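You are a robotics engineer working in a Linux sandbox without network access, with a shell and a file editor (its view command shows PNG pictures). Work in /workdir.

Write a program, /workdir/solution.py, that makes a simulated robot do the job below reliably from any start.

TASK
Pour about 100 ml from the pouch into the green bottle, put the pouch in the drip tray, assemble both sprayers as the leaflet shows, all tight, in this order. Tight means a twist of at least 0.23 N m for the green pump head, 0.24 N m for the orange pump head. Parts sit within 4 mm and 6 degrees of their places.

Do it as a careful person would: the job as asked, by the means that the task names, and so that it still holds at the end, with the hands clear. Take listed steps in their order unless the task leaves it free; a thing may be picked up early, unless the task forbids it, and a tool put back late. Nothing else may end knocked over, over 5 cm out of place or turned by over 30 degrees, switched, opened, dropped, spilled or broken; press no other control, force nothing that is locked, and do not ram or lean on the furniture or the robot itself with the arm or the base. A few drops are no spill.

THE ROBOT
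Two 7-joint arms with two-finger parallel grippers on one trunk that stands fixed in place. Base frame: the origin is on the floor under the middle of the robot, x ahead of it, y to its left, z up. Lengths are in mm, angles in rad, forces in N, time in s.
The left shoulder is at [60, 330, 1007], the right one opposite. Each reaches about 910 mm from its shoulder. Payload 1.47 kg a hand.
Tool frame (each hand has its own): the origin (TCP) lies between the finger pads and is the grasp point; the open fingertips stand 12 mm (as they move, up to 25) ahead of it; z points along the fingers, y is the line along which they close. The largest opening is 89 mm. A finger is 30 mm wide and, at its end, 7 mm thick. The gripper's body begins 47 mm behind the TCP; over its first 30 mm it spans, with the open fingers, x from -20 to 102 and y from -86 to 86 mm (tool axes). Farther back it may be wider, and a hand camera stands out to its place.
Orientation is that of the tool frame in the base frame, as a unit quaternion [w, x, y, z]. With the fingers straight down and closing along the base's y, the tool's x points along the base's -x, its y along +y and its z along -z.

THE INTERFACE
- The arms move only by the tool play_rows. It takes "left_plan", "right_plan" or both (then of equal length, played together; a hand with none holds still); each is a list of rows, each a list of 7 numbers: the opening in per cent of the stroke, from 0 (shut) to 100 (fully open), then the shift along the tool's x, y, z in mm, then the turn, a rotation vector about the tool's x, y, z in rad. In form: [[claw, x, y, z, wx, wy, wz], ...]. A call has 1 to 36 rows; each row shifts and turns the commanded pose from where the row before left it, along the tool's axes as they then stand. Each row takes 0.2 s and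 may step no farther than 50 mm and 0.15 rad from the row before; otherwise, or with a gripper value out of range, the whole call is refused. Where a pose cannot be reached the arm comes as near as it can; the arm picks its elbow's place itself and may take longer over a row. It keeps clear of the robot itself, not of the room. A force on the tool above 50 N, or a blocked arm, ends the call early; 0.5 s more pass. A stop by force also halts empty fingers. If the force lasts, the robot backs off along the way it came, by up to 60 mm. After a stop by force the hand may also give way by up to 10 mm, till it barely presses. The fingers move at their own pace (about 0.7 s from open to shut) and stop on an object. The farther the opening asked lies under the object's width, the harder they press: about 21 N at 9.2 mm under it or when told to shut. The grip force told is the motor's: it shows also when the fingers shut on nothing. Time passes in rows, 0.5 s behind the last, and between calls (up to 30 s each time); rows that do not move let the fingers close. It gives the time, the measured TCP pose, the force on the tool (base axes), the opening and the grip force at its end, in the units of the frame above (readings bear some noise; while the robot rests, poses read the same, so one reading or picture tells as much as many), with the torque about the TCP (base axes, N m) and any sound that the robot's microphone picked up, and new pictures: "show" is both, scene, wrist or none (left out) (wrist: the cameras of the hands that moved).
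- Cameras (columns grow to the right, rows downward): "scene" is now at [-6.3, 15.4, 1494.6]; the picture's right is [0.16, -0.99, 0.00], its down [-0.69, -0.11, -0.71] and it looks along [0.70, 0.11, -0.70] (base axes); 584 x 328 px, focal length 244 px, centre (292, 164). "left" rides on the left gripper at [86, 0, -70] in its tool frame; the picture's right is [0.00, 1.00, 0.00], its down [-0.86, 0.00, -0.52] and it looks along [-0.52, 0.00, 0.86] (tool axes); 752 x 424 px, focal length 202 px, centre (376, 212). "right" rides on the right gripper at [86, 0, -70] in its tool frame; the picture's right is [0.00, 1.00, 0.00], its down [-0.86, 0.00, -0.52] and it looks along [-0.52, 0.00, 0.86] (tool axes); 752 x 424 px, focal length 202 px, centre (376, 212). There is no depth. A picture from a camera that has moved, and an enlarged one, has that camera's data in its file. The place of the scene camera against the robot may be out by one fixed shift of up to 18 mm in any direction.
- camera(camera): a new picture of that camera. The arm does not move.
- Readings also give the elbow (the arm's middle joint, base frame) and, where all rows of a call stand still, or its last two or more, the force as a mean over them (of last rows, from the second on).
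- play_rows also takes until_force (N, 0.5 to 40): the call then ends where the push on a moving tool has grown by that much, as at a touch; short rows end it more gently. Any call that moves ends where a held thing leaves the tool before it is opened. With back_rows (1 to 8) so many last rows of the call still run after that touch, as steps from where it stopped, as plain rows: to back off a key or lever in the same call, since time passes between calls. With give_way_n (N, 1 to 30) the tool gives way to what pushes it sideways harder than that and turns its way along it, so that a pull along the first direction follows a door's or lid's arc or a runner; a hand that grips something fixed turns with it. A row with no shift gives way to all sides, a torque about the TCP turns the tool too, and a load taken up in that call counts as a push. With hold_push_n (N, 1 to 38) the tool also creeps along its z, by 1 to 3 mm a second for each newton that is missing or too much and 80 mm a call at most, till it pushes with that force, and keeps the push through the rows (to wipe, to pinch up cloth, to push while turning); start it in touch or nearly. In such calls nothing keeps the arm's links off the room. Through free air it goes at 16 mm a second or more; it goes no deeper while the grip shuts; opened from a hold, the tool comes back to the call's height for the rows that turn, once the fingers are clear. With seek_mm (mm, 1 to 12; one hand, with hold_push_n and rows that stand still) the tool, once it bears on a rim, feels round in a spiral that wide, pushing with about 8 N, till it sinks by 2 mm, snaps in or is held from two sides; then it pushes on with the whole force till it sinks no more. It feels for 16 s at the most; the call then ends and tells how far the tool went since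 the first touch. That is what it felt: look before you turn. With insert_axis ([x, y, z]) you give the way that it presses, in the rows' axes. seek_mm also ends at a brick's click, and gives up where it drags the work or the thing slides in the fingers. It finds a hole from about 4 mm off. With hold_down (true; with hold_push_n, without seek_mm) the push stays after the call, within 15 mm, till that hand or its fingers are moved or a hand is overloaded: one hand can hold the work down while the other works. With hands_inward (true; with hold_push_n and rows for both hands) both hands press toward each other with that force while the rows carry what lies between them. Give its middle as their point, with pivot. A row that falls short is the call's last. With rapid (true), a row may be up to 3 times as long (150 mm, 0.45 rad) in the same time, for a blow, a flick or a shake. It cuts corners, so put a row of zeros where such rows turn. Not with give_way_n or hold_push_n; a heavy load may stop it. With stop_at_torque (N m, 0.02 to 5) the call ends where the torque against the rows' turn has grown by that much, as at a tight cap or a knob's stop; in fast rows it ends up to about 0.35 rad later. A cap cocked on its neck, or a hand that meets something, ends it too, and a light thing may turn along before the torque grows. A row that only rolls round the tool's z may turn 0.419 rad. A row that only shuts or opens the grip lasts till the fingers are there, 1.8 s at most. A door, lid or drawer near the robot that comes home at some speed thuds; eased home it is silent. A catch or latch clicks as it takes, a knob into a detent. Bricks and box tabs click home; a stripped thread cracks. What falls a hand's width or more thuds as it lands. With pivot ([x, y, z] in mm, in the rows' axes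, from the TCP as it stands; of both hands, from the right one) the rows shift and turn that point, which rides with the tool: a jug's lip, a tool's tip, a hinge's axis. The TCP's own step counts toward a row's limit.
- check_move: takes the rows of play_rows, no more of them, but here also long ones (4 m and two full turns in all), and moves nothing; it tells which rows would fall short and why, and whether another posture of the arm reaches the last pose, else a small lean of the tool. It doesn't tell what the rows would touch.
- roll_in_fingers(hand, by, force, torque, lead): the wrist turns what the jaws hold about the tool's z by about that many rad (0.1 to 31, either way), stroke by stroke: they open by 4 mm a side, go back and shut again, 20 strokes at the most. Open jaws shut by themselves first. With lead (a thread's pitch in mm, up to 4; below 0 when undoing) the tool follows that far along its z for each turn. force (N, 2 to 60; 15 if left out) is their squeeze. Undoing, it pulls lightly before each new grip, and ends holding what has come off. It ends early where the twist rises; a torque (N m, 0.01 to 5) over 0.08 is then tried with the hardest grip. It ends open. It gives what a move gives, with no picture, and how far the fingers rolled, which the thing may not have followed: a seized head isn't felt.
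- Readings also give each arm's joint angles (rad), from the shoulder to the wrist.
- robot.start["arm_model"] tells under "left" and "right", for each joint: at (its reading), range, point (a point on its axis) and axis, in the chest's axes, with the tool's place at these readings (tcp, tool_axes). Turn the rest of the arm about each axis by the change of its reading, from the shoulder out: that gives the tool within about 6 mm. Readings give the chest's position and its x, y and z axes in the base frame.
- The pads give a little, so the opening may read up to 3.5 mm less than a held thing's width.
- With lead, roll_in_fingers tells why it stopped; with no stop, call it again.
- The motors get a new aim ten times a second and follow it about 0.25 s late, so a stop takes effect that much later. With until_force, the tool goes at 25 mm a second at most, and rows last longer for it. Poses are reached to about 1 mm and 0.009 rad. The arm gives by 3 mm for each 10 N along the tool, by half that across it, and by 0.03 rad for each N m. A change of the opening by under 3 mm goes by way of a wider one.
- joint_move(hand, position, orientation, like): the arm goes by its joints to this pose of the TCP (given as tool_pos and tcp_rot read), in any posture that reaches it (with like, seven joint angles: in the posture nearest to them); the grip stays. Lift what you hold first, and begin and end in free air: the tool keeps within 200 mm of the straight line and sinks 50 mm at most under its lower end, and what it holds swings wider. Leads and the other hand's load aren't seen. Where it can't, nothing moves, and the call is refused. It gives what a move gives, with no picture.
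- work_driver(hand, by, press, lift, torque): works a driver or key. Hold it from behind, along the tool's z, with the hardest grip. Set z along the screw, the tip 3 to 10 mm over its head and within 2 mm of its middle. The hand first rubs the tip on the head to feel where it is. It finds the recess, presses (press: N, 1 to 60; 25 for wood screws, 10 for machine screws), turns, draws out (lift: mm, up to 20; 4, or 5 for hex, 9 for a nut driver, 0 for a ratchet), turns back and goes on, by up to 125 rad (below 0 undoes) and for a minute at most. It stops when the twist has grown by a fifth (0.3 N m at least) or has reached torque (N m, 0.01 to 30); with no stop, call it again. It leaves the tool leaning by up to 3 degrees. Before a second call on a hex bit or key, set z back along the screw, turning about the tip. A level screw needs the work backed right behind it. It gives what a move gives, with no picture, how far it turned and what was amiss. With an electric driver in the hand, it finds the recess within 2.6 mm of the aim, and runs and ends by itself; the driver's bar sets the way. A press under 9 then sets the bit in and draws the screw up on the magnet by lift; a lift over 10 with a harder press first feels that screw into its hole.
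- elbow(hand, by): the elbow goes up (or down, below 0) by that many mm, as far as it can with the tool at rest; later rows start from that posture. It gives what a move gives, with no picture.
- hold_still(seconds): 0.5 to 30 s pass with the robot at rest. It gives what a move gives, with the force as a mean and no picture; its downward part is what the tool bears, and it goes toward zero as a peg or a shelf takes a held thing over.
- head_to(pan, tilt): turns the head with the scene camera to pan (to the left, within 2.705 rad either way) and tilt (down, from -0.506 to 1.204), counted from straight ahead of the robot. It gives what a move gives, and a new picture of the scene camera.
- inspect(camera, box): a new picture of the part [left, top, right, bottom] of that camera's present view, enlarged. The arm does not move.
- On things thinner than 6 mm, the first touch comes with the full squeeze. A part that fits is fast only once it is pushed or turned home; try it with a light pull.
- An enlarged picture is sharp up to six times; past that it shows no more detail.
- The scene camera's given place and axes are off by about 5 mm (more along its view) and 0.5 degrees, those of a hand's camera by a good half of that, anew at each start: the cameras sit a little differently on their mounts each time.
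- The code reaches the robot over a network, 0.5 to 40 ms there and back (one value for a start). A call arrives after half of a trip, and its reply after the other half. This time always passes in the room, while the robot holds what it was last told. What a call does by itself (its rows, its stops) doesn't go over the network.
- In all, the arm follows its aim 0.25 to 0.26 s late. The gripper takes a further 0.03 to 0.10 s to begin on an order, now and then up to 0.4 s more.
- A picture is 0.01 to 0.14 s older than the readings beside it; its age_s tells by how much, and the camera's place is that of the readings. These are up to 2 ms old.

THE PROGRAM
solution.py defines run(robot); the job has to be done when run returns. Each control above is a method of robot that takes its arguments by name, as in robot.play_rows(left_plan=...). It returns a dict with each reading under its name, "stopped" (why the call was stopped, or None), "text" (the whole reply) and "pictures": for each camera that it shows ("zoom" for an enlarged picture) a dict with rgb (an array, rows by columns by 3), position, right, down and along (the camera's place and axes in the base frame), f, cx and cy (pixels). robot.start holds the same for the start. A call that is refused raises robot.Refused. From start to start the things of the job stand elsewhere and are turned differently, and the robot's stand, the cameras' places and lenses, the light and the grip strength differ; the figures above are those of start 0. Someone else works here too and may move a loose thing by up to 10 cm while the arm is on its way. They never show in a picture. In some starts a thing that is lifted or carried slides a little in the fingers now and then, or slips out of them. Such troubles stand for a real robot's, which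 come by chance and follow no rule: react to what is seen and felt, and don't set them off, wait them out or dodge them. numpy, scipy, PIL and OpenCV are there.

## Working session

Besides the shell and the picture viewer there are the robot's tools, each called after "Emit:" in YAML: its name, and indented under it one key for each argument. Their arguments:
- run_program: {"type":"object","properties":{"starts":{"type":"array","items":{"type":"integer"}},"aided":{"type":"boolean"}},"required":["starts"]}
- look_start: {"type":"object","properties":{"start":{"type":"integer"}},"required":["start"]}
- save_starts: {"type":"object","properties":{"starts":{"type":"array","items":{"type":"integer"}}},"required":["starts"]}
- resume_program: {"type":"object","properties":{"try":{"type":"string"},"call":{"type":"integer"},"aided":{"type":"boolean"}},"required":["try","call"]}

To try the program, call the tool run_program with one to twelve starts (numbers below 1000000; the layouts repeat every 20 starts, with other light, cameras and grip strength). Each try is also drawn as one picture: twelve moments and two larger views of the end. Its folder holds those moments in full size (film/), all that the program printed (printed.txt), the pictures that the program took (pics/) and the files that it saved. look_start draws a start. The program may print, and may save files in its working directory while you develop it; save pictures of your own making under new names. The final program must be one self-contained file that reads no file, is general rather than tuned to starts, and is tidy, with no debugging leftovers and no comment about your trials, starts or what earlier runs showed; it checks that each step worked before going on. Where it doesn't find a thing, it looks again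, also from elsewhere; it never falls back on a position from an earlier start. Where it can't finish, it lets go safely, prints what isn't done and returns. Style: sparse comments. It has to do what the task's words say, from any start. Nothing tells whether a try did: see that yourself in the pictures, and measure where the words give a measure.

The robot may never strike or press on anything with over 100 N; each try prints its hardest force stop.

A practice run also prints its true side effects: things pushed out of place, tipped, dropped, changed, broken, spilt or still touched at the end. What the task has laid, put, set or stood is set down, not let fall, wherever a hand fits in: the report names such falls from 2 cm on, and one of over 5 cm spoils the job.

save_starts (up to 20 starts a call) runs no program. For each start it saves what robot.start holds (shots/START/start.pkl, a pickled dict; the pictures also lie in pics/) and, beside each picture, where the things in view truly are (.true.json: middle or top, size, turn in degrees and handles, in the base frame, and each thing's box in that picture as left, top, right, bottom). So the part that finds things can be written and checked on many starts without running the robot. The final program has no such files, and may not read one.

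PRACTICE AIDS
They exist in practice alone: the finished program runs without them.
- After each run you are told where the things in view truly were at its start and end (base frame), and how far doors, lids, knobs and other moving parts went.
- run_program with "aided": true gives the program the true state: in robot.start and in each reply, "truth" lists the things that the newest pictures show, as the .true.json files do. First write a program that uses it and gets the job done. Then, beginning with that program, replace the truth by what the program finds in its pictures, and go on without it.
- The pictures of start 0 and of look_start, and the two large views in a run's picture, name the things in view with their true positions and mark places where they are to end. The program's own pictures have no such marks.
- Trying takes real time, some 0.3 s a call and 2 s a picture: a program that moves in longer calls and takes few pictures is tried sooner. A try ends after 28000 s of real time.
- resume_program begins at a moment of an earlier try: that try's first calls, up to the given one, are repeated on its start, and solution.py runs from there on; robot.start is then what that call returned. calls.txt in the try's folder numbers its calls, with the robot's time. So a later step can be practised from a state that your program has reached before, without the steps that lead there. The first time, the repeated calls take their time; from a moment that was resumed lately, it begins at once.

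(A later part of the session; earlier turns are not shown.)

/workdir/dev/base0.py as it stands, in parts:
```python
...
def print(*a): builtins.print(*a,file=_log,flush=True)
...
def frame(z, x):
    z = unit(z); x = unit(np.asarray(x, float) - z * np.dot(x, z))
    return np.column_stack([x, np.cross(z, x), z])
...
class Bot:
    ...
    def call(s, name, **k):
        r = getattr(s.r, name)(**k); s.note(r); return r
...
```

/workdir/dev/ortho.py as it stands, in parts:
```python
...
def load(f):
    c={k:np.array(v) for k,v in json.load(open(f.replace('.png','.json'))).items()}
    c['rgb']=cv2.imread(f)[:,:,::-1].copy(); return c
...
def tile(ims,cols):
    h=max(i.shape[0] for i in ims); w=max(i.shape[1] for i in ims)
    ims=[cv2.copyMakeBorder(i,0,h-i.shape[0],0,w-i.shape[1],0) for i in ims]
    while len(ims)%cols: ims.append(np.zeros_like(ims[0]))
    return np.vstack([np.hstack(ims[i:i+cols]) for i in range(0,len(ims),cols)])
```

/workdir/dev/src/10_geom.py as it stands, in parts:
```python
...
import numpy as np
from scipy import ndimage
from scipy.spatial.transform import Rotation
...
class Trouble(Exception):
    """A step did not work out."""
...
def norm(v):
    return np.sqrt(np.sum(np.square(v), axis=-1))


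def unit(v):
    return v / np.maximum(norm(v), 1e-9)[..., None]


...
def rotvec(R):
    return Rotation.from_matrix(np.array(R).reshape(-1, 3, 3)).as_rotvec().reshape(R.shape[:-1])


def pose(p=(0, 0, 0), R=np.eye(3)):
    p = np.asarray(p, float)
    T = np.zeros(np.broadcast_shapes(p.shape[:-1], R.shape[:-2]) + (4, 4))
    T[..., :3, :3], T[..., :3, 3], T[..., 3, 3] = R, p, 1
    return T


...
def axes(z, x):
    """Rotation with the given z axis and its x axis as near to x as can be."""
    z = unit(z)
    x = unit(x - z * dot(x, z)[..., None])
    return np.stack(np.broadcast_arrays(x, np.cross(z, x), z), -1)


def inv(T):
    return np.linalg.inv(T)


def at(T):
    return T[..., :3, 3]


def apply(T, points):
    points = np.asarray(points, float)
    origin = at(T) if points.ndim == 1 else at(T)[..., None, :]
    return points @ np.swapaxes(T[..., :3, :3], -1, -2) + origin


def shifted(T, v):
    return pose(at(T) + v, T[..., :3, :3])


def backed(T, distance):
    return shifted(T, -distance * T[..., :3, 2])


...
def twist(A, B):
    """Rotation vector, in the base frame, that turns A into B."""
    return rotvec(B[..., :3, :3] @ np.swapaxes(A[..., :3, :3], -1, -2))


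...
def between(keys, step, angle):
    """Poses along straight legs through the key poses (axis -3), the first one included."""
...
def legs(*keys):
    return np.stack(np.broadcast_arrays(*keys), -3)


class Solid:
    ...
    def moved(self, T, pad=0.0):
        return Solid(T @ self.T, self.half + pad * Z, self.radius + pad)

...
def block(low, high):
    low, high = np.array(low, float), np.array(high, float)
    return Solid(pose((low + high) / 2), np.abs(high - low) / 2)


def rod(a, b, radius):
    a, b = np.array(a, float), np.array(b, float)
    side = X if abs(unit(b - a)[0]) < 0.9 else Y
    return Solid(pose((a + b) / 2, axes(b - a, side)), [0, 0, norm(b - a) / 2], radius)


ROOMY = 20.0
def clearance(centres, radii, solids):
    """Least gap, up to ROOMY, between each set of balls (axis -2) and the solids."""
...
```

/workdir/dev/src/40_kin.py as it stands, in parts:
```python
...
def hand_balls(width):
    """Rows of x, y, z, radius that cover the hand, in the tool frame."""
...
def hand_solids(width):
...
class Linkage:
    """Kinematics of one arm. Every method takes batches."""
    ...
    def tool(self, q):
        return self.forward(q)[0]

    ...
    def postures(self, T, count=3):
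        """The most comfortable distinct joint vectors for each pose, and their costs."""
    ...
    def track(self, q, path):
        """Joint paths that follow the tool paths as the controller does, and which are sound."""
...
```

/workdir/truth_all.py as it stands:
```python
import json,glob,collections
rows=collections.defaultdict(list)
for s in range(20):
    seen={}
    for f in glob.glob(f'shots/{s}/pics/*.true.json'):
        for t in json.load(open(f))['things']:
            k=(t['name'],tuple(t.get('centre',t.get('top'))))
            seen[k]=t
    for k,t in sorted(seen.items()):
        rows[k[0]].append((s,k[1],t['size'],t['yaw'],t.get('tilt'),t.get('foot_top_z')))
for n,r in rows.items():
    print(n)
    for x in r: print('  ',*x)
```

```bash
cd /workdir; cat dev/ortho.py dev/mont.py last.sh; cat dev/e8.py; python3 -c "
import pickle
s=pickle.load(open('shots/1/start.pkl','rb'))
print(s.keys())
"; cat shots/1/pics/*scene*.true.json | head -c 2500
```

```text
import numpy as np, cv2, json, pickle
def load(f):
    c={k:np.array(v) for k,v in json.load(open(f.replace('.png','.json'))).items()}
    c['rgb']=cv2.imread(f)[:,:,::-1].copy(); return c
def proj(c,P):
    d=np.asarray(P,float)-c['position']; z=d@c['along']
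    return np.stack([c['cx']+c['f']*(d@c['right'])/z, c['cy']+c['f']*(d@c['down'])/z],-1)
def ortho(c,o,eu,ev,ur,vr,s=2,grid=10):
    U,V=np.meshgrid(np.arange(ur[0],ur[1],1/s),np.arange(vr[1],vr[0],-1/s))
    P=np.asarray(o)+U[...,None]*np.asarray(eu)+V[...,None]*np.asarray(ev)
    uv=(proj(c,P)-.5).astype(np.float32)
    im=cv2.remap(np.ascontiguousarray(c['rgb'][:,:,::-1]),uv[...,0],uv[...,1],cv2.INTER_CUBIC)
    g=im.copy()
    for u in range(int(np.ceil(ur[0]/grid))*grid,int(ur[1]),grid):
        x=int((u-ur[0])*s); cv2.line(g,(x,0),(x,9999),(0,255,255) if u%(5*grid)==0 else (255,160,0),1)
    for v in range(int(np.ceil(vr[0]/grid))*grid,int(vr[1]),grid):
        y=int((vr[1]-v)*s); cv2.line(g,(0,y),(9999,y),(0,255,255) if v%(5*grid)==0 else (255,160,0),1)
    im=cv2.addWeighted(im,.7,g,.3,0)
    for u in range(int(np.ceil(ur[0]/grid))*grid,int(ur[1]),grid):
        if u%(5*grid)==0: cv2.putText(im,str(u),(int((u-ur[0])*s),12),0,.4,(0,0,255),1)
    for v in range(int(np.ceil(vr[0]/grid))*grid,int(vr[1]),grid):
        if v%(5*grid)==0: cv2.putText(im,str(v),(0,int((vr[1]-v)*s)),0,.4,(0,0,255),1)
    return im
def tile(ims,cols):
    h=max(i.shape[0] for i in ims); w=max(i.shape[1] for i in ims)
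    ims=[cv2.copyMakeBorder(i,0,h-i.shape[0],0,w-i.shape[1],0) for i in ims]
    while len(ims)%cols: ims.append(np.zeros_like(ims[0]))
    return np.vstack([np.hstack(ims[i:i+cols]) for i in range(0,len(ims),cols)])
import sys, cv2, numpy as np, glob
# mont.py out cols scale files...
out, cols, sc = sys.argv[1], int(sys.argv[2]), float(sys.argv[3])
ims=[]
for f in sys.argv[4:]:
    im=cv2.imread(f); im=cv2.resize(im,(int(752*sc),int(424*sc)),interpolation=cv2.INTER_AREA if sc<1 else cv2.INTER_CUBIC)
    cv2.putText(im,'/'.join(f.split('/')[-3:]).replace('pics/','').replace('.png',''),(3,12),0,0.4,(0,255,255),1)
    ims.append(im)
while len(ims)%cols: ims.append(np.zeros_like(ims[0]))
cv2.imwrite(out,np.vstack([np.hstack(ims[i:i+cols]) for i in range(0,len(ims),cols)]))
ls -d /workdir/runs/* | tail -1
def run(robot):
    b = Bot(robot); data=[]
    go(b,'left',[420,420,1150],ori(-75,100))
    go(b,'right',[560,-200,1050],ori(20,60))
    for p,R in (([560,-200,1050],ori(15,90)),([560,-200,1000],ori(15,0)),([560,-100,1080],ori(100,90)),([520,-350,1080],ori(-70,90))):
        go(b,'right',p,R)
        a=b.zoom('left',b.K['right'].fk(b.last['right_joint angles'])[2][4]-[50,0,0],2)
        c=b.call('head_to',pan=-.55,tilt=.7)['pictures']['scene']
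        data.append((a,c,b.last['right_joint angles']))
    pickle.dump((robot.start,data),open('d.pkl','wb'))
dict_keys(['stopped', 'text', 't', 'left_tool_pos', 'left_tcp_rot', 'left_force', 'left_torque', 'left_width', 'left_gripper_force', 'left_joint angles', 'left_elbow', 'right_tool_pos', 'right_tcp_rot', 'right_force', 'right_torque', 'right_width', 'right_gripper_force', 'right_joint angles', 'right_elbow', 'chest position', 'chest axes', 'head pan, tilt', 'pictures', 'arm_model'])
{"time_s": 0.0, "things": [{"name": "pouch", "centre": [698.0, 378.0, 874.0], "size": [126.0, 56.0, 251.0], "yaw": 85.0, "tilt": 0, "foot_top_z": [749.0, 1000.0], "box": [205, 119, 241, 176]}, {"name": "green bottle", "centre": [775.0, 120.0, 824.0], "size": [52.0, 52.0, 150.0], "yaw": -78.0, "tilt": 0, "foot_top_z": [749.0, 899.0], "box": [288, 133, 301, 167]}, {"name": "spray drip", "top": [800.0, 300.0, 753.0], "size": [174.0, 89.0], "yaw": -90.0}, {"name": "bottle holder", "centre": [653.0, 31.0, 768.0], "size": [240.0, 84.0, 38.0], "yaw": -89.0, "tilt": 0, "foot_top_z": [749.0, 787.0], "box": [280, 170, 347, 200]}, {"name": "dip tube", "centre": [710.0, -244.0, 848.0], "size": [33.0, 33.0, 156.0], "yaw": -90.0, "tilt": 0, "foot_top_z": [770.0, 926.0], "box": [388, 148, 404, 181]}, {"name": "orange bottle", "centre": [607.0, -307.0, 824.0], "size": [52.0, 52.0, 150.0], "yaw": 68.0, "tilt": 0, "foot_top_z": [749.0, 899.0], "box": [402, 175, 430, 214]}, {"name": "dip tube", "centre": [710.0, -296.0, 848.0], "size": [33.0, 33.0, 156.0], "yaw": -90.0, "tilt": 0, "foot_top_z": [770.0, 926.0], "box": [402, 150, 420, 183]}, {"name": "green pump head", "centre": [571.0, 539.0, 757.0], "size": [46.0, 42.0, 52.0], "yaw": -166.0, "tilt": 111, "foot_top_z": [728.0, 786.0], "box": [166, 181, 184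, 195]}, {"name": "green trigger lever", "centre": [507.0, 71.0, 747.0], "size": [63.0, 19.0, 14.0], "yaw": -95.0, "tilt": 0, "foot_top_z": [740.0, 754.0], "box": [288, 215, 307, 223]}, {"name": "green nozzle", "centre": [694.0, 270.0, 757.0], "size": [18.0, 18.0, 17.0], "yaw": 97.0, "tilt": 0, "foot_top_z": [749.0, 766.0]}, {"name": "green sprayer hood", "centre": [581.0, 254.0, 761.0], "size": [61.0, 23.0, 25.0], "yaw": -105.0, "tilt": 0, "foot_top_z": [749.0, 773.0], "box": [242, 189, 259, 200]}, {"name": "orange pump head", "centre": [641.0, -392.0, 775.0], "size": [46.0, 42.0, 52.0], "yaw": 97.0, "tilt": 0, "foot_top_z": [749.0, 801.0], "box": [426, 193, 445, 208]}, {"name": "orange trigger lever", "centre": [498.0, 221.0, 747.0], "size": [63.0, 19.0, 14.0], "yaw": 93.0, "tilt": 0, "foot_top_z": [740.0, 754.0], "box": [245, 214, 263, 221]}, {"name": "orange nozzle", "centre": [577.0, -57.0, 757.0], "size": [18.0, 18.0, 17.0], "yaw": -18.0, "tilt": 0, "foot_top_z": [749.0, 766.0]}, {"name": "orange sprayer hood", "centre": [499.0, -306.0, 752.0], "size": [61.0, 23.0, 25.0], "yaw": -87.0, "tilt": 0, "foot_top_z": [740.0, 764.0], "box": [403, 230, 426, 241]}]}
```

```bash
cd /workdir; python3 truth_all.py | tail -n +151 | sed 's/\[[0-9., ]*\] //; s/\.0//g'; ls pics | head; ls runs/*/pics | head -100 | tr '\n' ' '
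```

```text
   8 (529, 268, 756) 175 0 [749, 763]
   9 (615, -188, 756) -133 0 [749, 763]
   10 (520, -181, 756) -106 0 [749, 763]
   11 (616, -21, 756) -103 0 [749, 763]
   12 (583, 219, 756) -152 0 [749, 763]
   13 (527, 100, 756) 53 0 [749, 763]
   14 (595, 43, 756) -150 0 [749, 763]
   15 (558, 113, 747) 77 0 [740, 754]
   16 (513, 96, 753) 122 35 [732, 774]
   17 (591, 313, 756) 4 0 [749, 763]
   18 (504, 148, 750) 117 21 [735, 765]
   19 (567, 133, 756) -75 0 [749, 763]
orange bottle
   0 (706, -376, 824) -141 0 [749, 899]
   1 (607, -307, 824) 68 0 [749, 899]
   2 (796, -157, 824) 15 0 [749, 899]
   3 (669, -166, 824) 125 0 [749, 899]
   4 (667, -401, 824) -58 0 [749, 899]
   5 (535, 5, 824) 148 0 [749, 899]
   6 (731, -436, 824) -24 0 [749, 899]
   7 (750, -278, 824) 41 0 [749, 899]
   8 (794, -283, 824) 70 0 [749, 899]
   9 (656, -367, 824) -25 0 [749, 899]
   10 (653, -550, 766) -180 90 [731, 801]
   11 (590, -438, 824) 146 0 [749, 899]
   12 (519, 54, 824) -158 0 [749, 899]
   13 (549, -493, 824) 67 0 [749, 899]
   14 (644, -389, 824) 14 0 [749, 899]
   15 (672, -330, 824) -52 0 [749, 899]
   16 (788, 39, 824) 8 0 [749, 899]
   17 (739, -282, 824) 88 0 [749, 899]
   18 (784, 8, 824) 160 0 [749, 899]
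   19 (546, 3, 824) -154 0 [749, 899]
orange nozzle
   0 (583, -153, 757) -100 0 [749, 766]
   1 (577, -57, 757) -18 0 [749, 766]
   2 (493, -401, 748) -121 0 [740, 757]
   3 (574, -25, 757) -105 0 [749, 766]
   4 (570, -106, 757) 83 0 [749, 766]
   5 (532, -293, 757) 174 0 [749, 766]
   6 (669, -426, 757) -76 0 [749, 766]
   7 (546, -99, 757) 135 0 [749, 766]
   8 (509, -233, 748) 77 0 [740, 757]
   9 (510, -139, 748) -168 0 [740, 757]
   10 (620, -272, 757) 48 0 [749, 766]
   12 (751, -393, 757) -156 0 [749, 766]
   13 (569, -50, 757) -112 0 [749, 766]
   14 (547, -302, 757) 15 0 [749, 766]
   16 (590, 37, 757) -177 0 [749, 766]
   17 (542, -377, 757) 9 0 [749, 766]
   18 (485, -93, 748) 105 0 [740, 757]
orange pump head
   0 (606, -59, 775) -122 0 [749, 801]
   1 (641, -392, 775) 97 0 [749, 801]
   2 (530, -350, 775) -176 0 [749, 801]
   3 (563, 30, 775) -73 0 [749, 801]
   4 (582, -330, 775) -140 0 [749, 801]
   5 (572, -509, 775) 113 0 [749, 801]
   6 (680, -207, 775) -116 0 [749, 801]
   7 (636, -143, 775) 163 0 [749, 801]
   8 (594, -319, 775) 158 0 [749, 801]
   9 (695, -39, 775) 109 0 [749, 801]
   10 (619, -375, 775) 161 0 [749, 801]
   11 (545, -239, 775) 63 0 [749, 801]
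   12 (669, -415, 775) -153 0 [749, 801]
   13 (602, -296, 775) 162 0 [749, 801]
   14 (619, -314, 775) 163 0 [749, 801]
   15 (588, -386, 775) 93 0 [749, 801]
   16 (637, -363, 775) 50 0 [749, 801]
   17 (634, -321, 775) -161 0 [749, 801]
   18 (619, -166, 775) 154 0 [749, 801]
   19 (557, -183, 775) 82 0 [749, 801]
orange sprayer hood
   0 (579, -385, 761) -35 0 [749, 773]
   1 (499, -306, 752) -87 0 [740, 764]
   2 (768, -242, 761) 88 0 [749, 773]
   3 (537, -379, 761) 62 0 [749, 773]
   4 (754, -362, 761) -47 0 [749, 773]
   5 (622, -250, 761) 24 0 [749, 773]
   6 (543, -469, 760) 140 16 [740, 779]
   7 (805, -81, 761) 132 0 [749, 773]
   8 (578, -248, 761) -22 0 [749, 773]
   9 (535, -226, 761) -16 0 [749, 773]
   10 (774, -363, 761) 86 0 [749, 773]
   11 (509, -318, 758) -142 17 [737, 779]
   12 (803, -249, 761) -106 0 [749, 773]
   13 (760, -484, 761) -30 0 [749, 773]
   14 (621, -232, 761) 127 0 [749, 773]
   15 (663, -415, 760) 130 16 [740, 781]
   16 (551, -385, 761) 145 0 [749, 773]
   17 (535, -234, 761) -126 0 [749, 773]
   18 (740, -388, 761) 133 0 [749, 773]
   19 (523, -386, 761) 156 0 [749, 773]
orange trigger lever
   0 (621, -267, 756) -94 0 [749, 763]
   1 (498, 221, 747) 93 0 [740, 754]
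   2 (584, -57, 756) 92 0 [749, 763]
   3 (796, 33, 756) 43 0 [749, 763]
   4 (546, 0, 756) -75 0 [749, 763]
   5 (530, -142, 756) -24 0 [749, 763]
   6 (807, -265, 756) 120 0 [749, 763]
   7 (497, 146, 747) 91 0 [740, 754]
   8 (492, -169, 747) 92 0 [740, 754]
   9 (592, 17, 756) -88 0 [749, 763]
   10 (524, 24, 756) 28 0 [749, 763]
   11 (630, -118, 756) 29 0 [749, 763]
   12 (617, -273, 756) -102 0 [749, 763]
   13 (775, -263, 756) 178 0 [749, 763]
   14 (513, 72, 753) 122 35 [732, 774]
   15 (591, -242, 756) -118 0 [749, 763]
   16 (618, 145, 756) -91 0 [749, 763]
   17 (536, -90, 756) 167 0 [749, 763]
   18 (731, -141, 756) -74 0 [749, 763]
   19 (499, -193, 747) 80 0 [740, 754]
pouch
   0 (588, 520, 869) 25 9 [737, 1000]
   1 (698, 378, 874) 85 0 [749, 1000]
   2 (612, 417, 868) -6 11 [739, 998]
   3 (700, 364, 874) -82 0 [749, 1000]
   4 (644, 400, 874) 172 0 [749, 1000]
   5 (661, 313, 874) 74 0 [749, 1000]
   6 (697, 390, 874) -91 0 [749, 1000]
   7 (628, 612, 869) -14 11 [738, 1000]
   8 (675, 318, 874) -79 0 [749, 1000]
   9 (661, 316, 874) -93 0 [749, 1000]
   10 (568, 97, 874) -174 0 [749, 1000]
   11 (625, 321, 874) 176 0 [749, 1000]
   12 (670, 308, 874) 92 0 [749, 1000]
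   13 (568, 281, 874) 160 0 [749, 1000]
   14 (685, 340, 874) 90 0 [749, 1000]
   15 (730, 452, 874) 88 0 [749, 1000]
   16 (685, 340, 874) 90 0 [749, 1000]
   17 (685, 240, 874) 90 0 [749, 1000]
   18 (689, 353, 874) -100 0 [749, 1000]
   19 (682, 233, 874) -62 0 [749, 1000]
spray drip
   0 (800, 300, 753) -90 None None
   1 (800, 300, 753) -90 None None
   2 (807, 203, 753) -91 None None
   3 (815, 302, 753) -91 None None
   4 (800, 300, 753) -90 None None
   5 (800, 200, 753) -90 None None
   6 (789, 215, 753) 89 None None
   7 (800, 400, 753) -90 None None
   8 (800, 200, 753) -90 None None
   10 (800, 250, 753) -90 None None
   11 (800, 200, 753) -90 None None
   12 (770, 309, 753) 97 None None
   13 (769, 197, 753) 43 None None
   14 (800, 300, 753) -90 None None
   15 (850, 300, 753) -90 None None
   16 (800, 300, 753) -90 None None
   17 (800, 200, 753) -90 None None
   18 (802, 198, 753) 92 None None
runs/002_start0/pics: 000_left.json 000_left.png 000_right.json 000_right.png 000_scene.json 000_scene.png 001_zoom.json 001_zoom.png 002_zoom.json 002_zoom.png 003_zoom.json 003_zoom.png 004_zoom.json 004_zoom.png 005_zoom.json 005_zoom.png 006_zoom.json 006_zoom.png  runs/003_start0/pics: 000_left.json 000_left.png 000_right.json 000_right.png 000_scene.json 000_scene.png 005_zoom.json 005_zoom.png 008_zoom.json 008_zoom.png 012_zoom.json 012_zoom.png 015_zoom.json 015_zoom.png 019_zoom.json 019_zoom.png 022_zoom.json 022_zoom.png 026_zoom.json 026_zoom.png 029_zoom.json 029_zoom.png 030_right.json 030_right.png 031_zoom.json 031_zoom.png 034_zoom.json 034_zoom.png 036_zoom.json 036_zoom.png 040_zoom.json 040_zoom.png 042_zoom.json 042_zoom.png 044_scene.json 044_scene.png 045_zoom.json 045_zoom.png  runs/004_start1/pics: 000_left.json 000_left.png 000_right.json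 000_right.png 000_scene.json 000_scene.png  runs/005_start1/pics: 000_left.json 000_left.png 000_right.json 000_right.png 000_scene.json 000_scene.png 021_zoom.json 021_zoom.png 023_zoom.json 023_zoom.png 024_right.json 024_right.png 026_zoom.json 026_zoom.png 027_right.json 027_right.png 030_zoom.json 030_zoom.png 031_right.json 031_right.png 033_zoom.json 033_zoom.png 034_right.json 034_right.png 036_zoom.json 036_zoom.png 037_right.json 037_right.png 041_zoom.json 041_zoom.png 042_zoom.json 
```

```bash
cd /workdir; python3 dev/mont.py tmp/a.png 3 0.8 runs/002_start0/pics/00[1-6]_zoom.png; python3 dev/mont.py tmp/b.png 4 0.6 runs/003_start0/pics/0*_zoom.png
```

```text
(no output)
```

View /workdir/tmp/a.png

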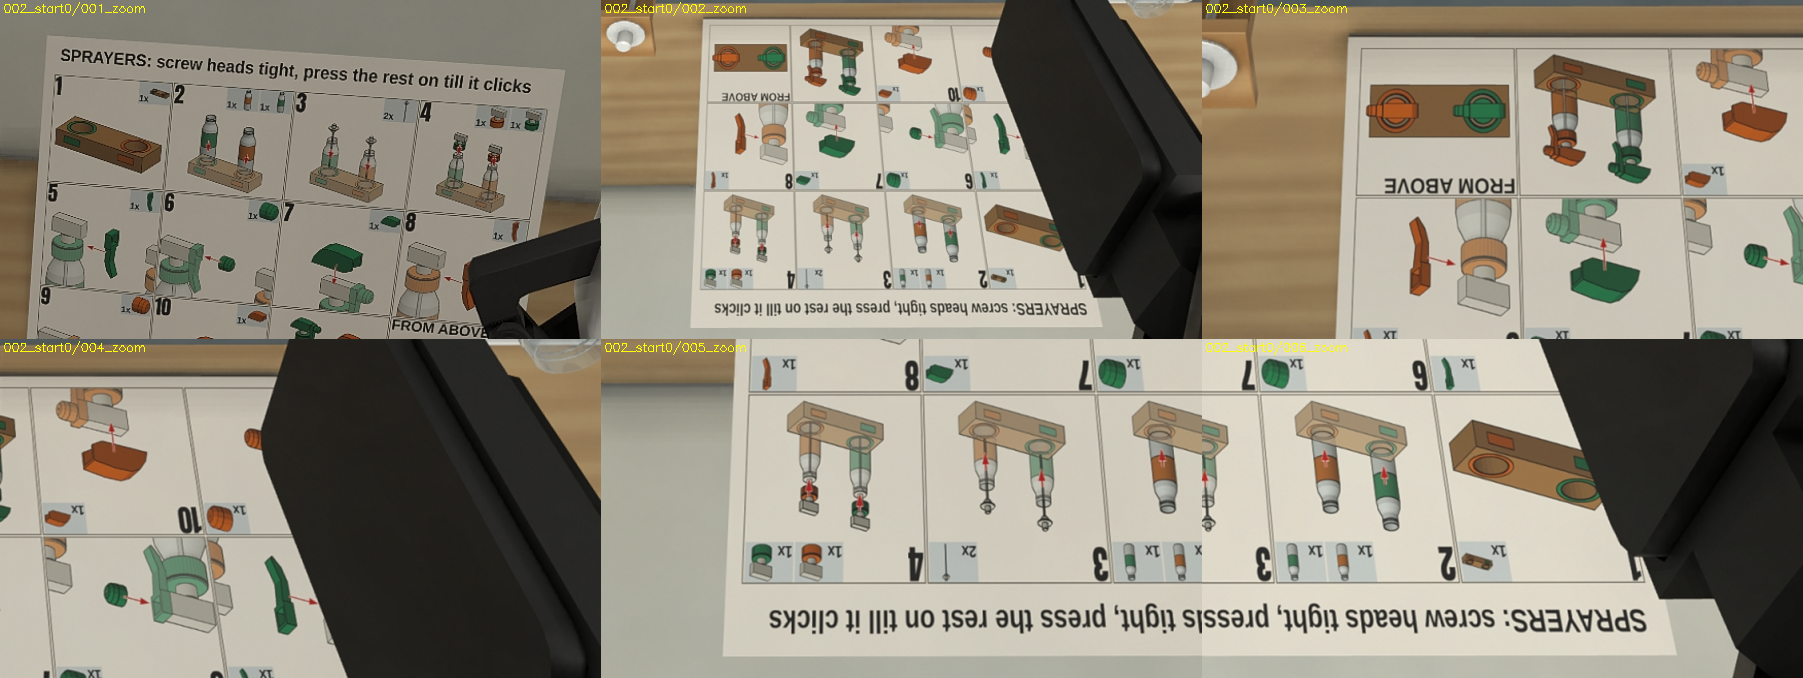

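View /workdir/tmp/b.png

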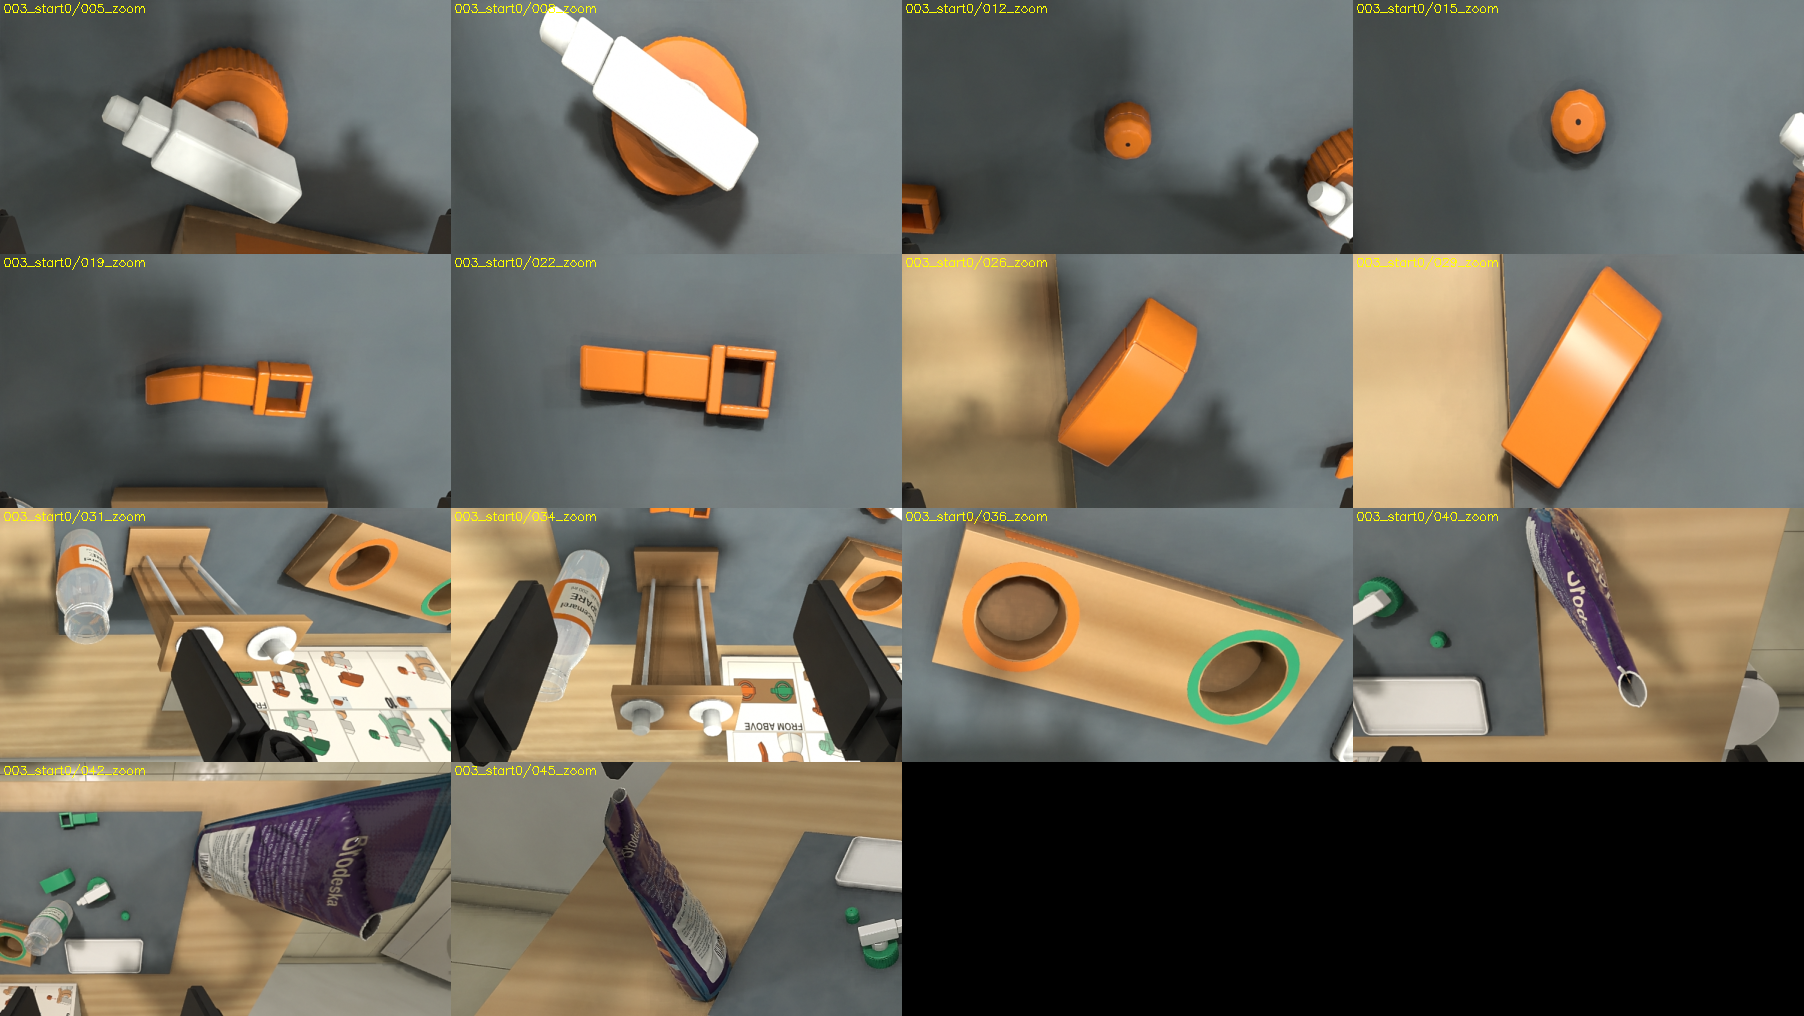

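```bash
cd /workdir/dev/src; cat > 20_models.py <<'EOF'


# ---------------------------------------------------------------- the things

TABLE, MAT = 740.0, 749.0


def beads(a, b, radius):
    """Rows of x, y, z, radius for a string of balls from a to b."""
    count = int(np.ceil(norm(np.subtract(a, b)) / radius)) + 1
    return np.linspace([*a, radius], [*b, radius], count)


def post(radius, low, high):
    return rod(low * Z, high * Z, radius)


class Shape:
    def __init__(self, solids, balls=()):
        self.solids = solids
        self.balls = np.vstack([np.zeros((0, 4)), *balls])


SHAPES = {
    "bottle": Shape([post(26, 0, 122), post(17, 122, 150)],
                    [beads([0, 0, 26], [0, 0, 104], 26), beads([0, 0, 133], [0, 0, 133], 17)]
                    + [beads([x, -13, 8], [x, 13, 8], 8) for x in (-13, 13)]),
    "tube": Shape([post(3.5, 0, 140), post(16.5, 139, 144), post(6.5, 144, 156)],
                  [beads([0, 0, 4], [0, 0, 130], 4)]),
    "head": Shape([post(21, 0, 22), post(9, 22, 34), block([-22, -8, 32], [24, 8, 52]),
                   block([24, -6, 36], [42, 6, 48])],
                  [beads([x, -9, 9], [x, 9, 9], 9) for x in (-9, 9)]
                  + [beads([-14, 0, 42], [34, 0, 42], 9)]),
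    "trigger": Shape([block([-31.5, -9.5, 0], [-10.7, 9.5, 10]), block([-10.7, -6.5, 0], [31.5, 6.5, 14])],
                     [beads([-27, y, 5], [-15, y, 5], 5) for y in (-4.5, 4.5)]
                     + [beads([-8, 0, 6], [26, 0, 10], 6)]),
    "nozzle": Shape([post(9, 0, 17)], [beads([0, 0, 8.5], [0, 0, 8.5], 8.5)]),
    "hood": Shape([block([-30.5, -11.5, 0], [30.5, 11.5, 25])],
                  [beads([-20, 0, 12], [20, 0, 12], 11.5)]),
    "holder": Shape([block([-120, -42, 0], [120, 42, 38])],
                    [beads([-103, y, 19], [103, y, 19], 19) for y in (-25, 25)]),
    "pouch": Shape([block([-52, -28, 0], [52, 28, 125]), block([-60, -20, 125], [60, 20, 190]),
                    block([-63, -10, 190], [63, 10, 251])],
                   [beads([x, 0, 26], [x * 1.2, 0, 170], 26) for x in (-28, 0, 28)]
                   + [beads([-50, 0, z], [50, 0, z], 14) for z in (208, 237)]),
    "stand": Shape([block([-48, -32, 0], [48, 32, 162])]),
    "tray": Shape([block([-87, -44.5, 0], [87, 44.5, 12])]),
    "mat": Shape([block([-175, -450, 0], [175, 450, 9])]),
}


class Thing:
    """Something on the table or in a hand. What is seated on it rides along."""

    def __init__(self, kind, colour=None):
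        self.kind, self.colour, self.shape = kind, colour, SHAPES[kind]
        self.T = None
        self.riders = []

    def __str__(self):
        return f"{self.colour} {self.kind}" if self.colour else self.kind

    def family(self):
        return [self] + [thing for rider in self.riders for thing in rider.family()]

    def move(self, T):
        for rider in self.riders:
            rider.move(T @ inv(self.T) @ rider.T)
        self.T = T

    def solids(self):
        return [] if self.T is None else [solid.moved(self.T) for solid in self.shape.solids]

    def balls(self):
        """Balls that cover it and its riders, in its own frame."""
        return np.vstack([np.column_stack([apply(inv(self.T) @ thing.T, thing.shape.balls[:, :3]),
                                           thing.shape.balls[:, 3]]) for thing in self.family()])
EOF
cat > 50_hand.py <<'EOF'


# ---------------------------------------------------------------- moving an arm

TABLE_TOP = block([455, -900, TABLE - 60], [1250, 900, TABLE])
FURNITURE = [block([965, -900, TABLE], [1250, 900, 1020]),  # the leaflet stands somewhere here
             block([-200, -190, 0], [120, 190, 1600])]  # the robot's trunk and head


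class Space:
    """What a hand has to keep clear of. It may come close to the ground and to `near` things."""

    def __init__(self, hand, near=(), skip=(), alone=False):
        cell = hand.cell
        skip = [*skip, *(hand.load.family() if hand.load else [])]
        things = [thing for thing in cell.things if thing not in skip]
        near = [cell.mat, *near]
        self.close = [TABLE_TOP] + [s for t in things if t in near for s in t.solids()]
        self.wide = FURNITURE + [s for t in things if t not in near for s in t.solids()]
        self.wide += cell.unseen + ([] if alone else hand.other.solids())

    def gap(self, centres, radii):
        touch = clearance(centres, radii, self.close)
        return np.minimum(clearance(centres, radii, self.wide), np.where(touch < -0.3, touch, ROOMY))


class Hand:
    def __init__(self, cell, name, start):
        self.cell, self.name = cell, name
        self.side = 1 if name == "left" else -1
        self.link = Linkage(start["arm_model"][name], start["chest position"])
        self.other = self.load = self.hold = None
        self.read(start)
        self.aim, self.opening = self.T, self.width
        rest = pose([400, 470 * self.side, 1130], axes(0.7 * X - 0.25 * self.side * Y - 0.7 * Z, Z))
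        self.rest = self.link.postures(rest[None])[0][0, 0]

    def read(self, reply):
        def reading(key):
            return np.array(reply[f"{self.name}_{key}"], float)

        self.T = pose(reading("tool_pos"), Rotation.from_quat(np.roll(reading("tcp_rot"), -1)).as_matrix())
        self.q = reading("joint angles") * self.link.signs
        self.width, self.torque = float(reading("width")), reading("torque")
        self.force = reading("mean force" if f"{self.name}_mean force" in reply else "force")
        if self.load:
            self.load.move(self.T @ self.hold)

    def solids(self):
        return [s.moved(self.T) for s in hand_solids(self.width)] + self.link.solids(self.q)

    def balls(self, width=None, load=None, hold=None):
        """Centres (one set for each hold) and radii of the hand with its load, in the tool frame."""
        own = hand_balls(self.width if width is None else width)
        if load is None:
            load, hold = self.load, self.hold
        if load is None:
            return own[:, :3], own[:, 3]
        extra = load.balls()
        held = apply(hold, extra[:, :3])
        centres = np.broadcast_to(own[:, :3], held.shape[:-2] + own[:, :3].shape)
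        return np.concatenate([centres, held], -2), np.append(own[:, 3], extra[:, 3])

    def rows(self, path):
        steps = inv(path[:-1]) @ path[1:]
        claw = np.full(len(steps), np.clip(self.opening / STROKE * 100, 0, 100))
        return np.column_stack([claw, at(steps), rotvec(steps[:, :3, :3])]).tolist()

    def play(self, *keys, step=40.0, angle=0.13, **options):
        """Move along straight legs through the key poses."""
        path = [self.aim]
        for key in keys:
            path += list(between(legs(path[-1], key), step, angle)[1:])
        for first in range(0, len(path) - 1, 36):
            part = np.array(path[first:first + 37])
            reply = self.cell.call("play_rows", **{f"{self.name}_plan": self.rows(part)}, **options)
            cut_short = reply["stopped"] or "out of reach" in reply["text"]
            yielded = "hold_push_n" in options or "give_way_n" in options
            self.aim = self.T if cut_short or yielded else part[-1]
            if cut_short:
                break
        return reply

    def go(self, *keys, **options):
        reply = self.play(*keys, **options)
        if reply["stopped"] or norm(at(self.T) - at(keys[-1])) > 8:
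            raise Trouble(f"the {self.name} arm fell short: {reply['stopped'] or 'out of reach'}")

    def settle(self, T, within=0.25):
        """Go to a pose in free air and take up what the arm falls short by."""
        self.go(T)
        for _ in range(3):
            if norm(at(T) - at(self.T)) + 60 * norm(twist(self.T, T)) < within:
                break
            self.play(T @ inv(self.T) @ self.aim)

    def grip(self, opening):
        self.opening = float(np.clip(opening, 0, STROKE))
        return self.play(self.aim)

    def jump(self, q):
        """A move that is straight in joint space, in pieces that the controller takes as they are."""
        way = at(self.link.tool(np.linspace(self.q, q, 13)))
        bulge = norm(way - np.linspace(way[0], way[-1], 13)).max()
        if bulge > 150 or way[:, 2].min() < way[[0, -1], 2].min() - 35:
            self.jump((self.q + q) / 2)
            self.jump(q)
            return
        T = self.link.tool(q)
        reply = self.cell.call("joint_move", hand=self.name, position=at(T).tolist(),
                               orientation=np.roll(Rotation.from_matrix(T[:3, :3]).as_quat(), 1).tolist(),
                               like=(q * self.link.signs).tolist())
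        self.aim = self.T if reply["stopped"] else T
        if reply["stopped"]:
            raise Trouble(f"the {self.name} arm was stopped: {reply['stopped']}")

    def rate(self, strokes, space, balls, bias=0.0, enough=6, least=2.0):
        """Cost of each stroke (a row of key poses), inf if it won't do, and its first posture.

        The likelier strokes are tried first, until enough of them are good.
        """
        centres, radii = np.broadcast_to(balls[0], (len(strokes),) + balls[0].shape[-2:]), balls[1]
        slack = self.link.slack(strokes).min(1)
        bias = bias + np.where(slack > 0, np.maximum(30 - slack, 0) / 30, np.inf)
        order = np.argsort(bias)[:np.isfinite(bias).sum()]
        costs, firsts = np.full(len(strokes), np.inf), np.zeros((len(strokes), 7))
        for k in range(0, len(order), 48):
            if np.isfinite(costs).sum() >= enough:
                break
            some = order[k:k + 48]
            some = some[space.gap(apply(strokes[some], centres[some, None]), radii).min(1) > least]
            if len(some) == 0:
                continue
            Q, comfort = self.link.postures(strokes[some, 0])
            i, j = np.nonzero(np.isfinite(comfort))
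            if len(i) == 0:
                continue
            path = between(strokes[some], 12, 0.1)
            gap = space.gap(apply(path, centres[some, None]), radii).min(1)[i]
            joints, sound = self.link.track(Q[i, j], between(strokes[some[i]], 50, 0.2))
            gap = np.minimum(gap, space.gap(*self.link.balls(joints)).min(1))
            comfort[i, j] += np.where(sound & (gap > least), 2 * (1 - gap / ROOMY) ** 2, np.inf)
            comfort += 0.05 * np.abs(Q - self.q).max(-1)
            costs[some] = bias[some] + comfort.min(1)
            firsts[some] = Q[np.arange(len(some)), comfort.argmin(1)]
        return costs, firsts

    def begin(self, strokes, space, bias=0.0, **options):
        """Travel to the start of the best of these strokes, and tell which it is."""
        costs, firsts = self.rate(strokes, space, self.balls(), bias, **options)
        best = int(costs.argmin())
        if np.isinf(costs[best]):
            raise Trouble(f"the {self.name} arm has no room or reach")
        self.travel(firsts[best])
        return best

    def stopovers(self, goal):
        """Postures through which a way from here to the goal may lead."""
        anchors = np.linspace(self.q, goal, 5)
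        T = self.link.tool(anchors)
        inward = unit((self.link.shoulder - at(T)) * (X + Y))
        ends = [backed(T, 50), backed(T, 110)]
        ends += [shifted(T, up * Z + back * inward) for up, back in (
            (50, 0), (110, 30), (200, 80), (300, 160), (40, 130), (130, 230))]
        starts = np.tile(T, (len(ends), 1, 1))
        joints, sound = self.link.track(np.tile(anchors, (len(ends), 1)),
                                        between(legs(starts, np.vstack(ends)), 60, 1))
        homes = [np.append(self.rest[:n], q[n:]) for q in (self.q, goal) for n in (4, 6)]
        return np.vstack([joints[sound, -1], homes, self.rest])

    def route(self, goal, margin):
        """Postures that lead to the goal by joint moves with this much room, or None."""
        space, (centres, radii) = Space(self), self.balls()
        solids = space.close + space.wide

        def gaps(Q):
            return np.minimum(clearance(apply(self.link.tool(Q), centres), radii, solids),
                              clearance(*self.link.balls(Q), solids) + 8)

        def free(a, b):
            Q = np.linspace(a, b, int(np.abs(b - a) @ [40, 40, 30, 35, 20, 20, 8]) + 3)
            gap = gaps(Q)
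            ramp = np.arange(len(Q)) * 0.7 - 1.5
            return (gap > np.minimum(margin, np.minimum(gap[0] + ramp, gap[-1] + ramp[::-1]))).all()

        if free(self.q, goal):
            return [goal]
        nodes = self.stopovers(goal)
        nodes = np.vstack([self.q, goal, nodes[gaps(nodes) > margin]])
        lengths = 0.7 + norm(nodes[:, None] - nodes)
        checked = set()
        while True:
            previous = csgraph.dijkstra(lengths, indices=1, return_predecessors=True)[1]
            if previous[0] < 0:
                return None
            way = [0]
            while way[-1] != 1:
                way.append(previous[way[-1]])
            for a, b in zip(way, way[1:]):
                if (a, b) not in checked and not free(nodes[a], nodes[b]):
                    lengths[a, b] = lengths[b, a] = 0
                    break
                checked.add((a, b))
            else:
                return list(nodes[way[1:]])

    def travel(self, goal):
        if np.abs(goal - self.q).max() < 0.01:
            return
        way = self.route(goal, 18) or self.route(goal, 7)
        if way is None:
            raise Trouble(f"the {self.name} arm finds no way")
        for q in way:
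            self.jump(q)

    def park(self):
        self.travel(self.rest)

    def attach(self, thing):
        self.load, self.hold = thing, inv(self.T) @ thing.T

    def release(self, opening):
        self.load = self.hold = None
        self.grip(opening)
EOF
sed -i 's/^from scipy import ndimage/from scipy import ndimage\nfrom scipy.sparse import csgraph/' 10_geom.py
cd /workdir; python3 - <<'EOF'
import json,glob
for s in (0,9,14,16):
    seen={}
    for f in glob.glob(f'shots/{s}/pics/*.true.json'):
        for t in json.load(open(f))['things']:
            seen[(t['name'],tuple(t.get('centre',t.get('top'))))]=t
    print(s,[(k[0],k[1],t['yaw']) for k,t in sorted(seen.items())])
import pickle
s=pickle.load(open('shots/1/start.pkl','rb'))
print(s['arm_model']['left']['range'],s['arm_model']['right']['range'])
EOF
ls runs/011_start1; cat runs/011_start1/calls.txt | head
```

```text
0 [('bottle holder', (735.0, 27.0, 768.0), -106.0), ('dip tube', (710.0, -296.0, 848.0), -90.0), ('dip tube', (710.0, -244.0, 848.0), -90.0), ('green bottle', (690.0, 210.0, 824.0), -90.0), ('green nozzle', (697.0, 347.0, 757.0), -148.0), ('green pump head', (641.0, 292.0, 775.0), -62.0), ('green sprayer hood', (626.0, 217.0, 761.0), -68.0), ('green trigger lever', (531.0, 266.0, 756.0), 94.0), ('orange bottle', (706.0, -376.0, 824.0), -141.0), ('orange nozzle', (583.0, -153.0, 757.0), -100.0), ('orange pump head', (606.0, -59.0, 775.0), -122.0), ('orange sprayer hood', (579.0, -385.0, 761.0), -35.0), ('orange trigger lever', (621.0, -267.0, 756.0), -94.0), ('pouch', (588.0, 520.0, 869.0), 25.0), ('spray drip', (800.0, 300.0, 753.0), -90.0)]
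9 [('bottle holder', (814.0, -60.0, 768.0), 94.0), ('dip tube', (715.0, -298.0, 848.0), -90.0), ('dip tube', (715.0, -246.0, 848.0), -90.0), ('green bottle', (694.0, 208.0, 824.0), -90.0), ('green nozzle', (666.0, 26.0, 757.0), 2.0), ('green pump head', (537.0, 253.0, 775.0), 44.0), ('green sprayer hood', (683.0, 135.0, 761.0), -100.0), ('green trigger lever', (615.0, -188.0, 756.0), -133.0), ('orange bottle', (656.0, -367.0, 824.0), -25.0), ('orange nozzle', (510.0, -139.0, 748.0), -168.0), ('orange pump head', (695.0, -39.0, 775.0), 109.0), ('orange sprayer hood', (535.0, -226.0, 761.0), -16.0), ('orange trigger lever', (592.0, 17.0, 756.0), -88.0), ('pouch', (661.0, 316.0, 874.0), -93.0)]
14 [('bottle holder', (799.0, 31.0, 768.0), -91.0), ('dip tube', (710.0, -296.0, 848.0), -90.0), ('dip tube', (710.0, -244.0, 848.0), -90.0), ('green bottle', (636.0, 141.0, 824.0), 5.0), ('green nozzle', (624.0, 403.0, 757.0), -65.0), ('green pump head', (528.0, 284.0, 775.0), 156.0), ('green sprayer hood', (550.0, 203.0, 761.0), -28.0), ('green trigger lever', (595.0, 43.0, 756.0), -150.0), ('orange bottle', (644.0, -389.0, 824.0), 14.0), ('orange nozzle', (547.0, -302.0, 757.0), 15.0), ('orange pump head', (619.0, -314.0, 775.0), 163.0), ('orange sprayer hood', (621.0, -232.0, 761.0), 127.0), ('orange trigger lever', (513.0, 72.0, 753.0), 122.0), ('pouch', (685.0, 340.0, 874.0), 90.0), ('spray drip', (800.0, 300.0, 753.0), -90.0)]
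16 [('bottle holder', (690.0, 30.0, 768.0), -90.0), ('dip tube', (710.0, -296.0, 848.0), -90.0), ('dip tube', (710.0, -244.0, 848.0), -90.0), ('green bottle', (576.0, 310.0, 824.0), -94.0), ('green pump head', (556.0, 166.0, 775.0), 93.0), ('green sprayer hood', (612.0, 425.0, 761.0), -159.0), ('green trigger lever', (513.0, 96.0, 753.0), 122.0), ('orange bottle', (788.0, 39.0, 824.0), 8.0), ('orange nozzle', (590.0, 37.0, 757.0), -177.0), ('orange pump head', (637.0, -363.0, 775.0), 50.0), ('orange sprayer hood', (551.0, -385.0, 761.0), 145.0), ('orange trigger lever', (618.0, 145.0, 756.0), -91.0), ('pouch', (685.0, 340.0, 874.0), 90.0), ('spray drip', (800.0, 300.0, 753.0), -90.0)]
[[-3.05433, 3.05433], [-2.02458, 2.05949], [-3.05433, 3.05433], [-0.05236, 3.15905], [-3.05433, 3.05433], [-1.65806, 3.10669], [-3.05433, 3.05433]] [[-3.05433, 3.05433], [-2.02458, 2.05949], [-3.05433, 3.05433], [-0.05236, 3.15905], [-3.05433, 3.05433], [-1.65806, 3.10669], [-3.05433, 3.05433]]
calls.txt
d.pkl
film
film.png
log.txt
pics
printed.txt
solution.py
1 3.3 s joint_move
2 6.7 s joint_move
3 10.8 s joint_move
4 10.8 s inspect
5 12.4 s head_to
6 16.5 s joint_move
7 16.5 s inspect
8 17.6 s head_to
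9 20.6 s joint_move
10 20.6 s inspect
```

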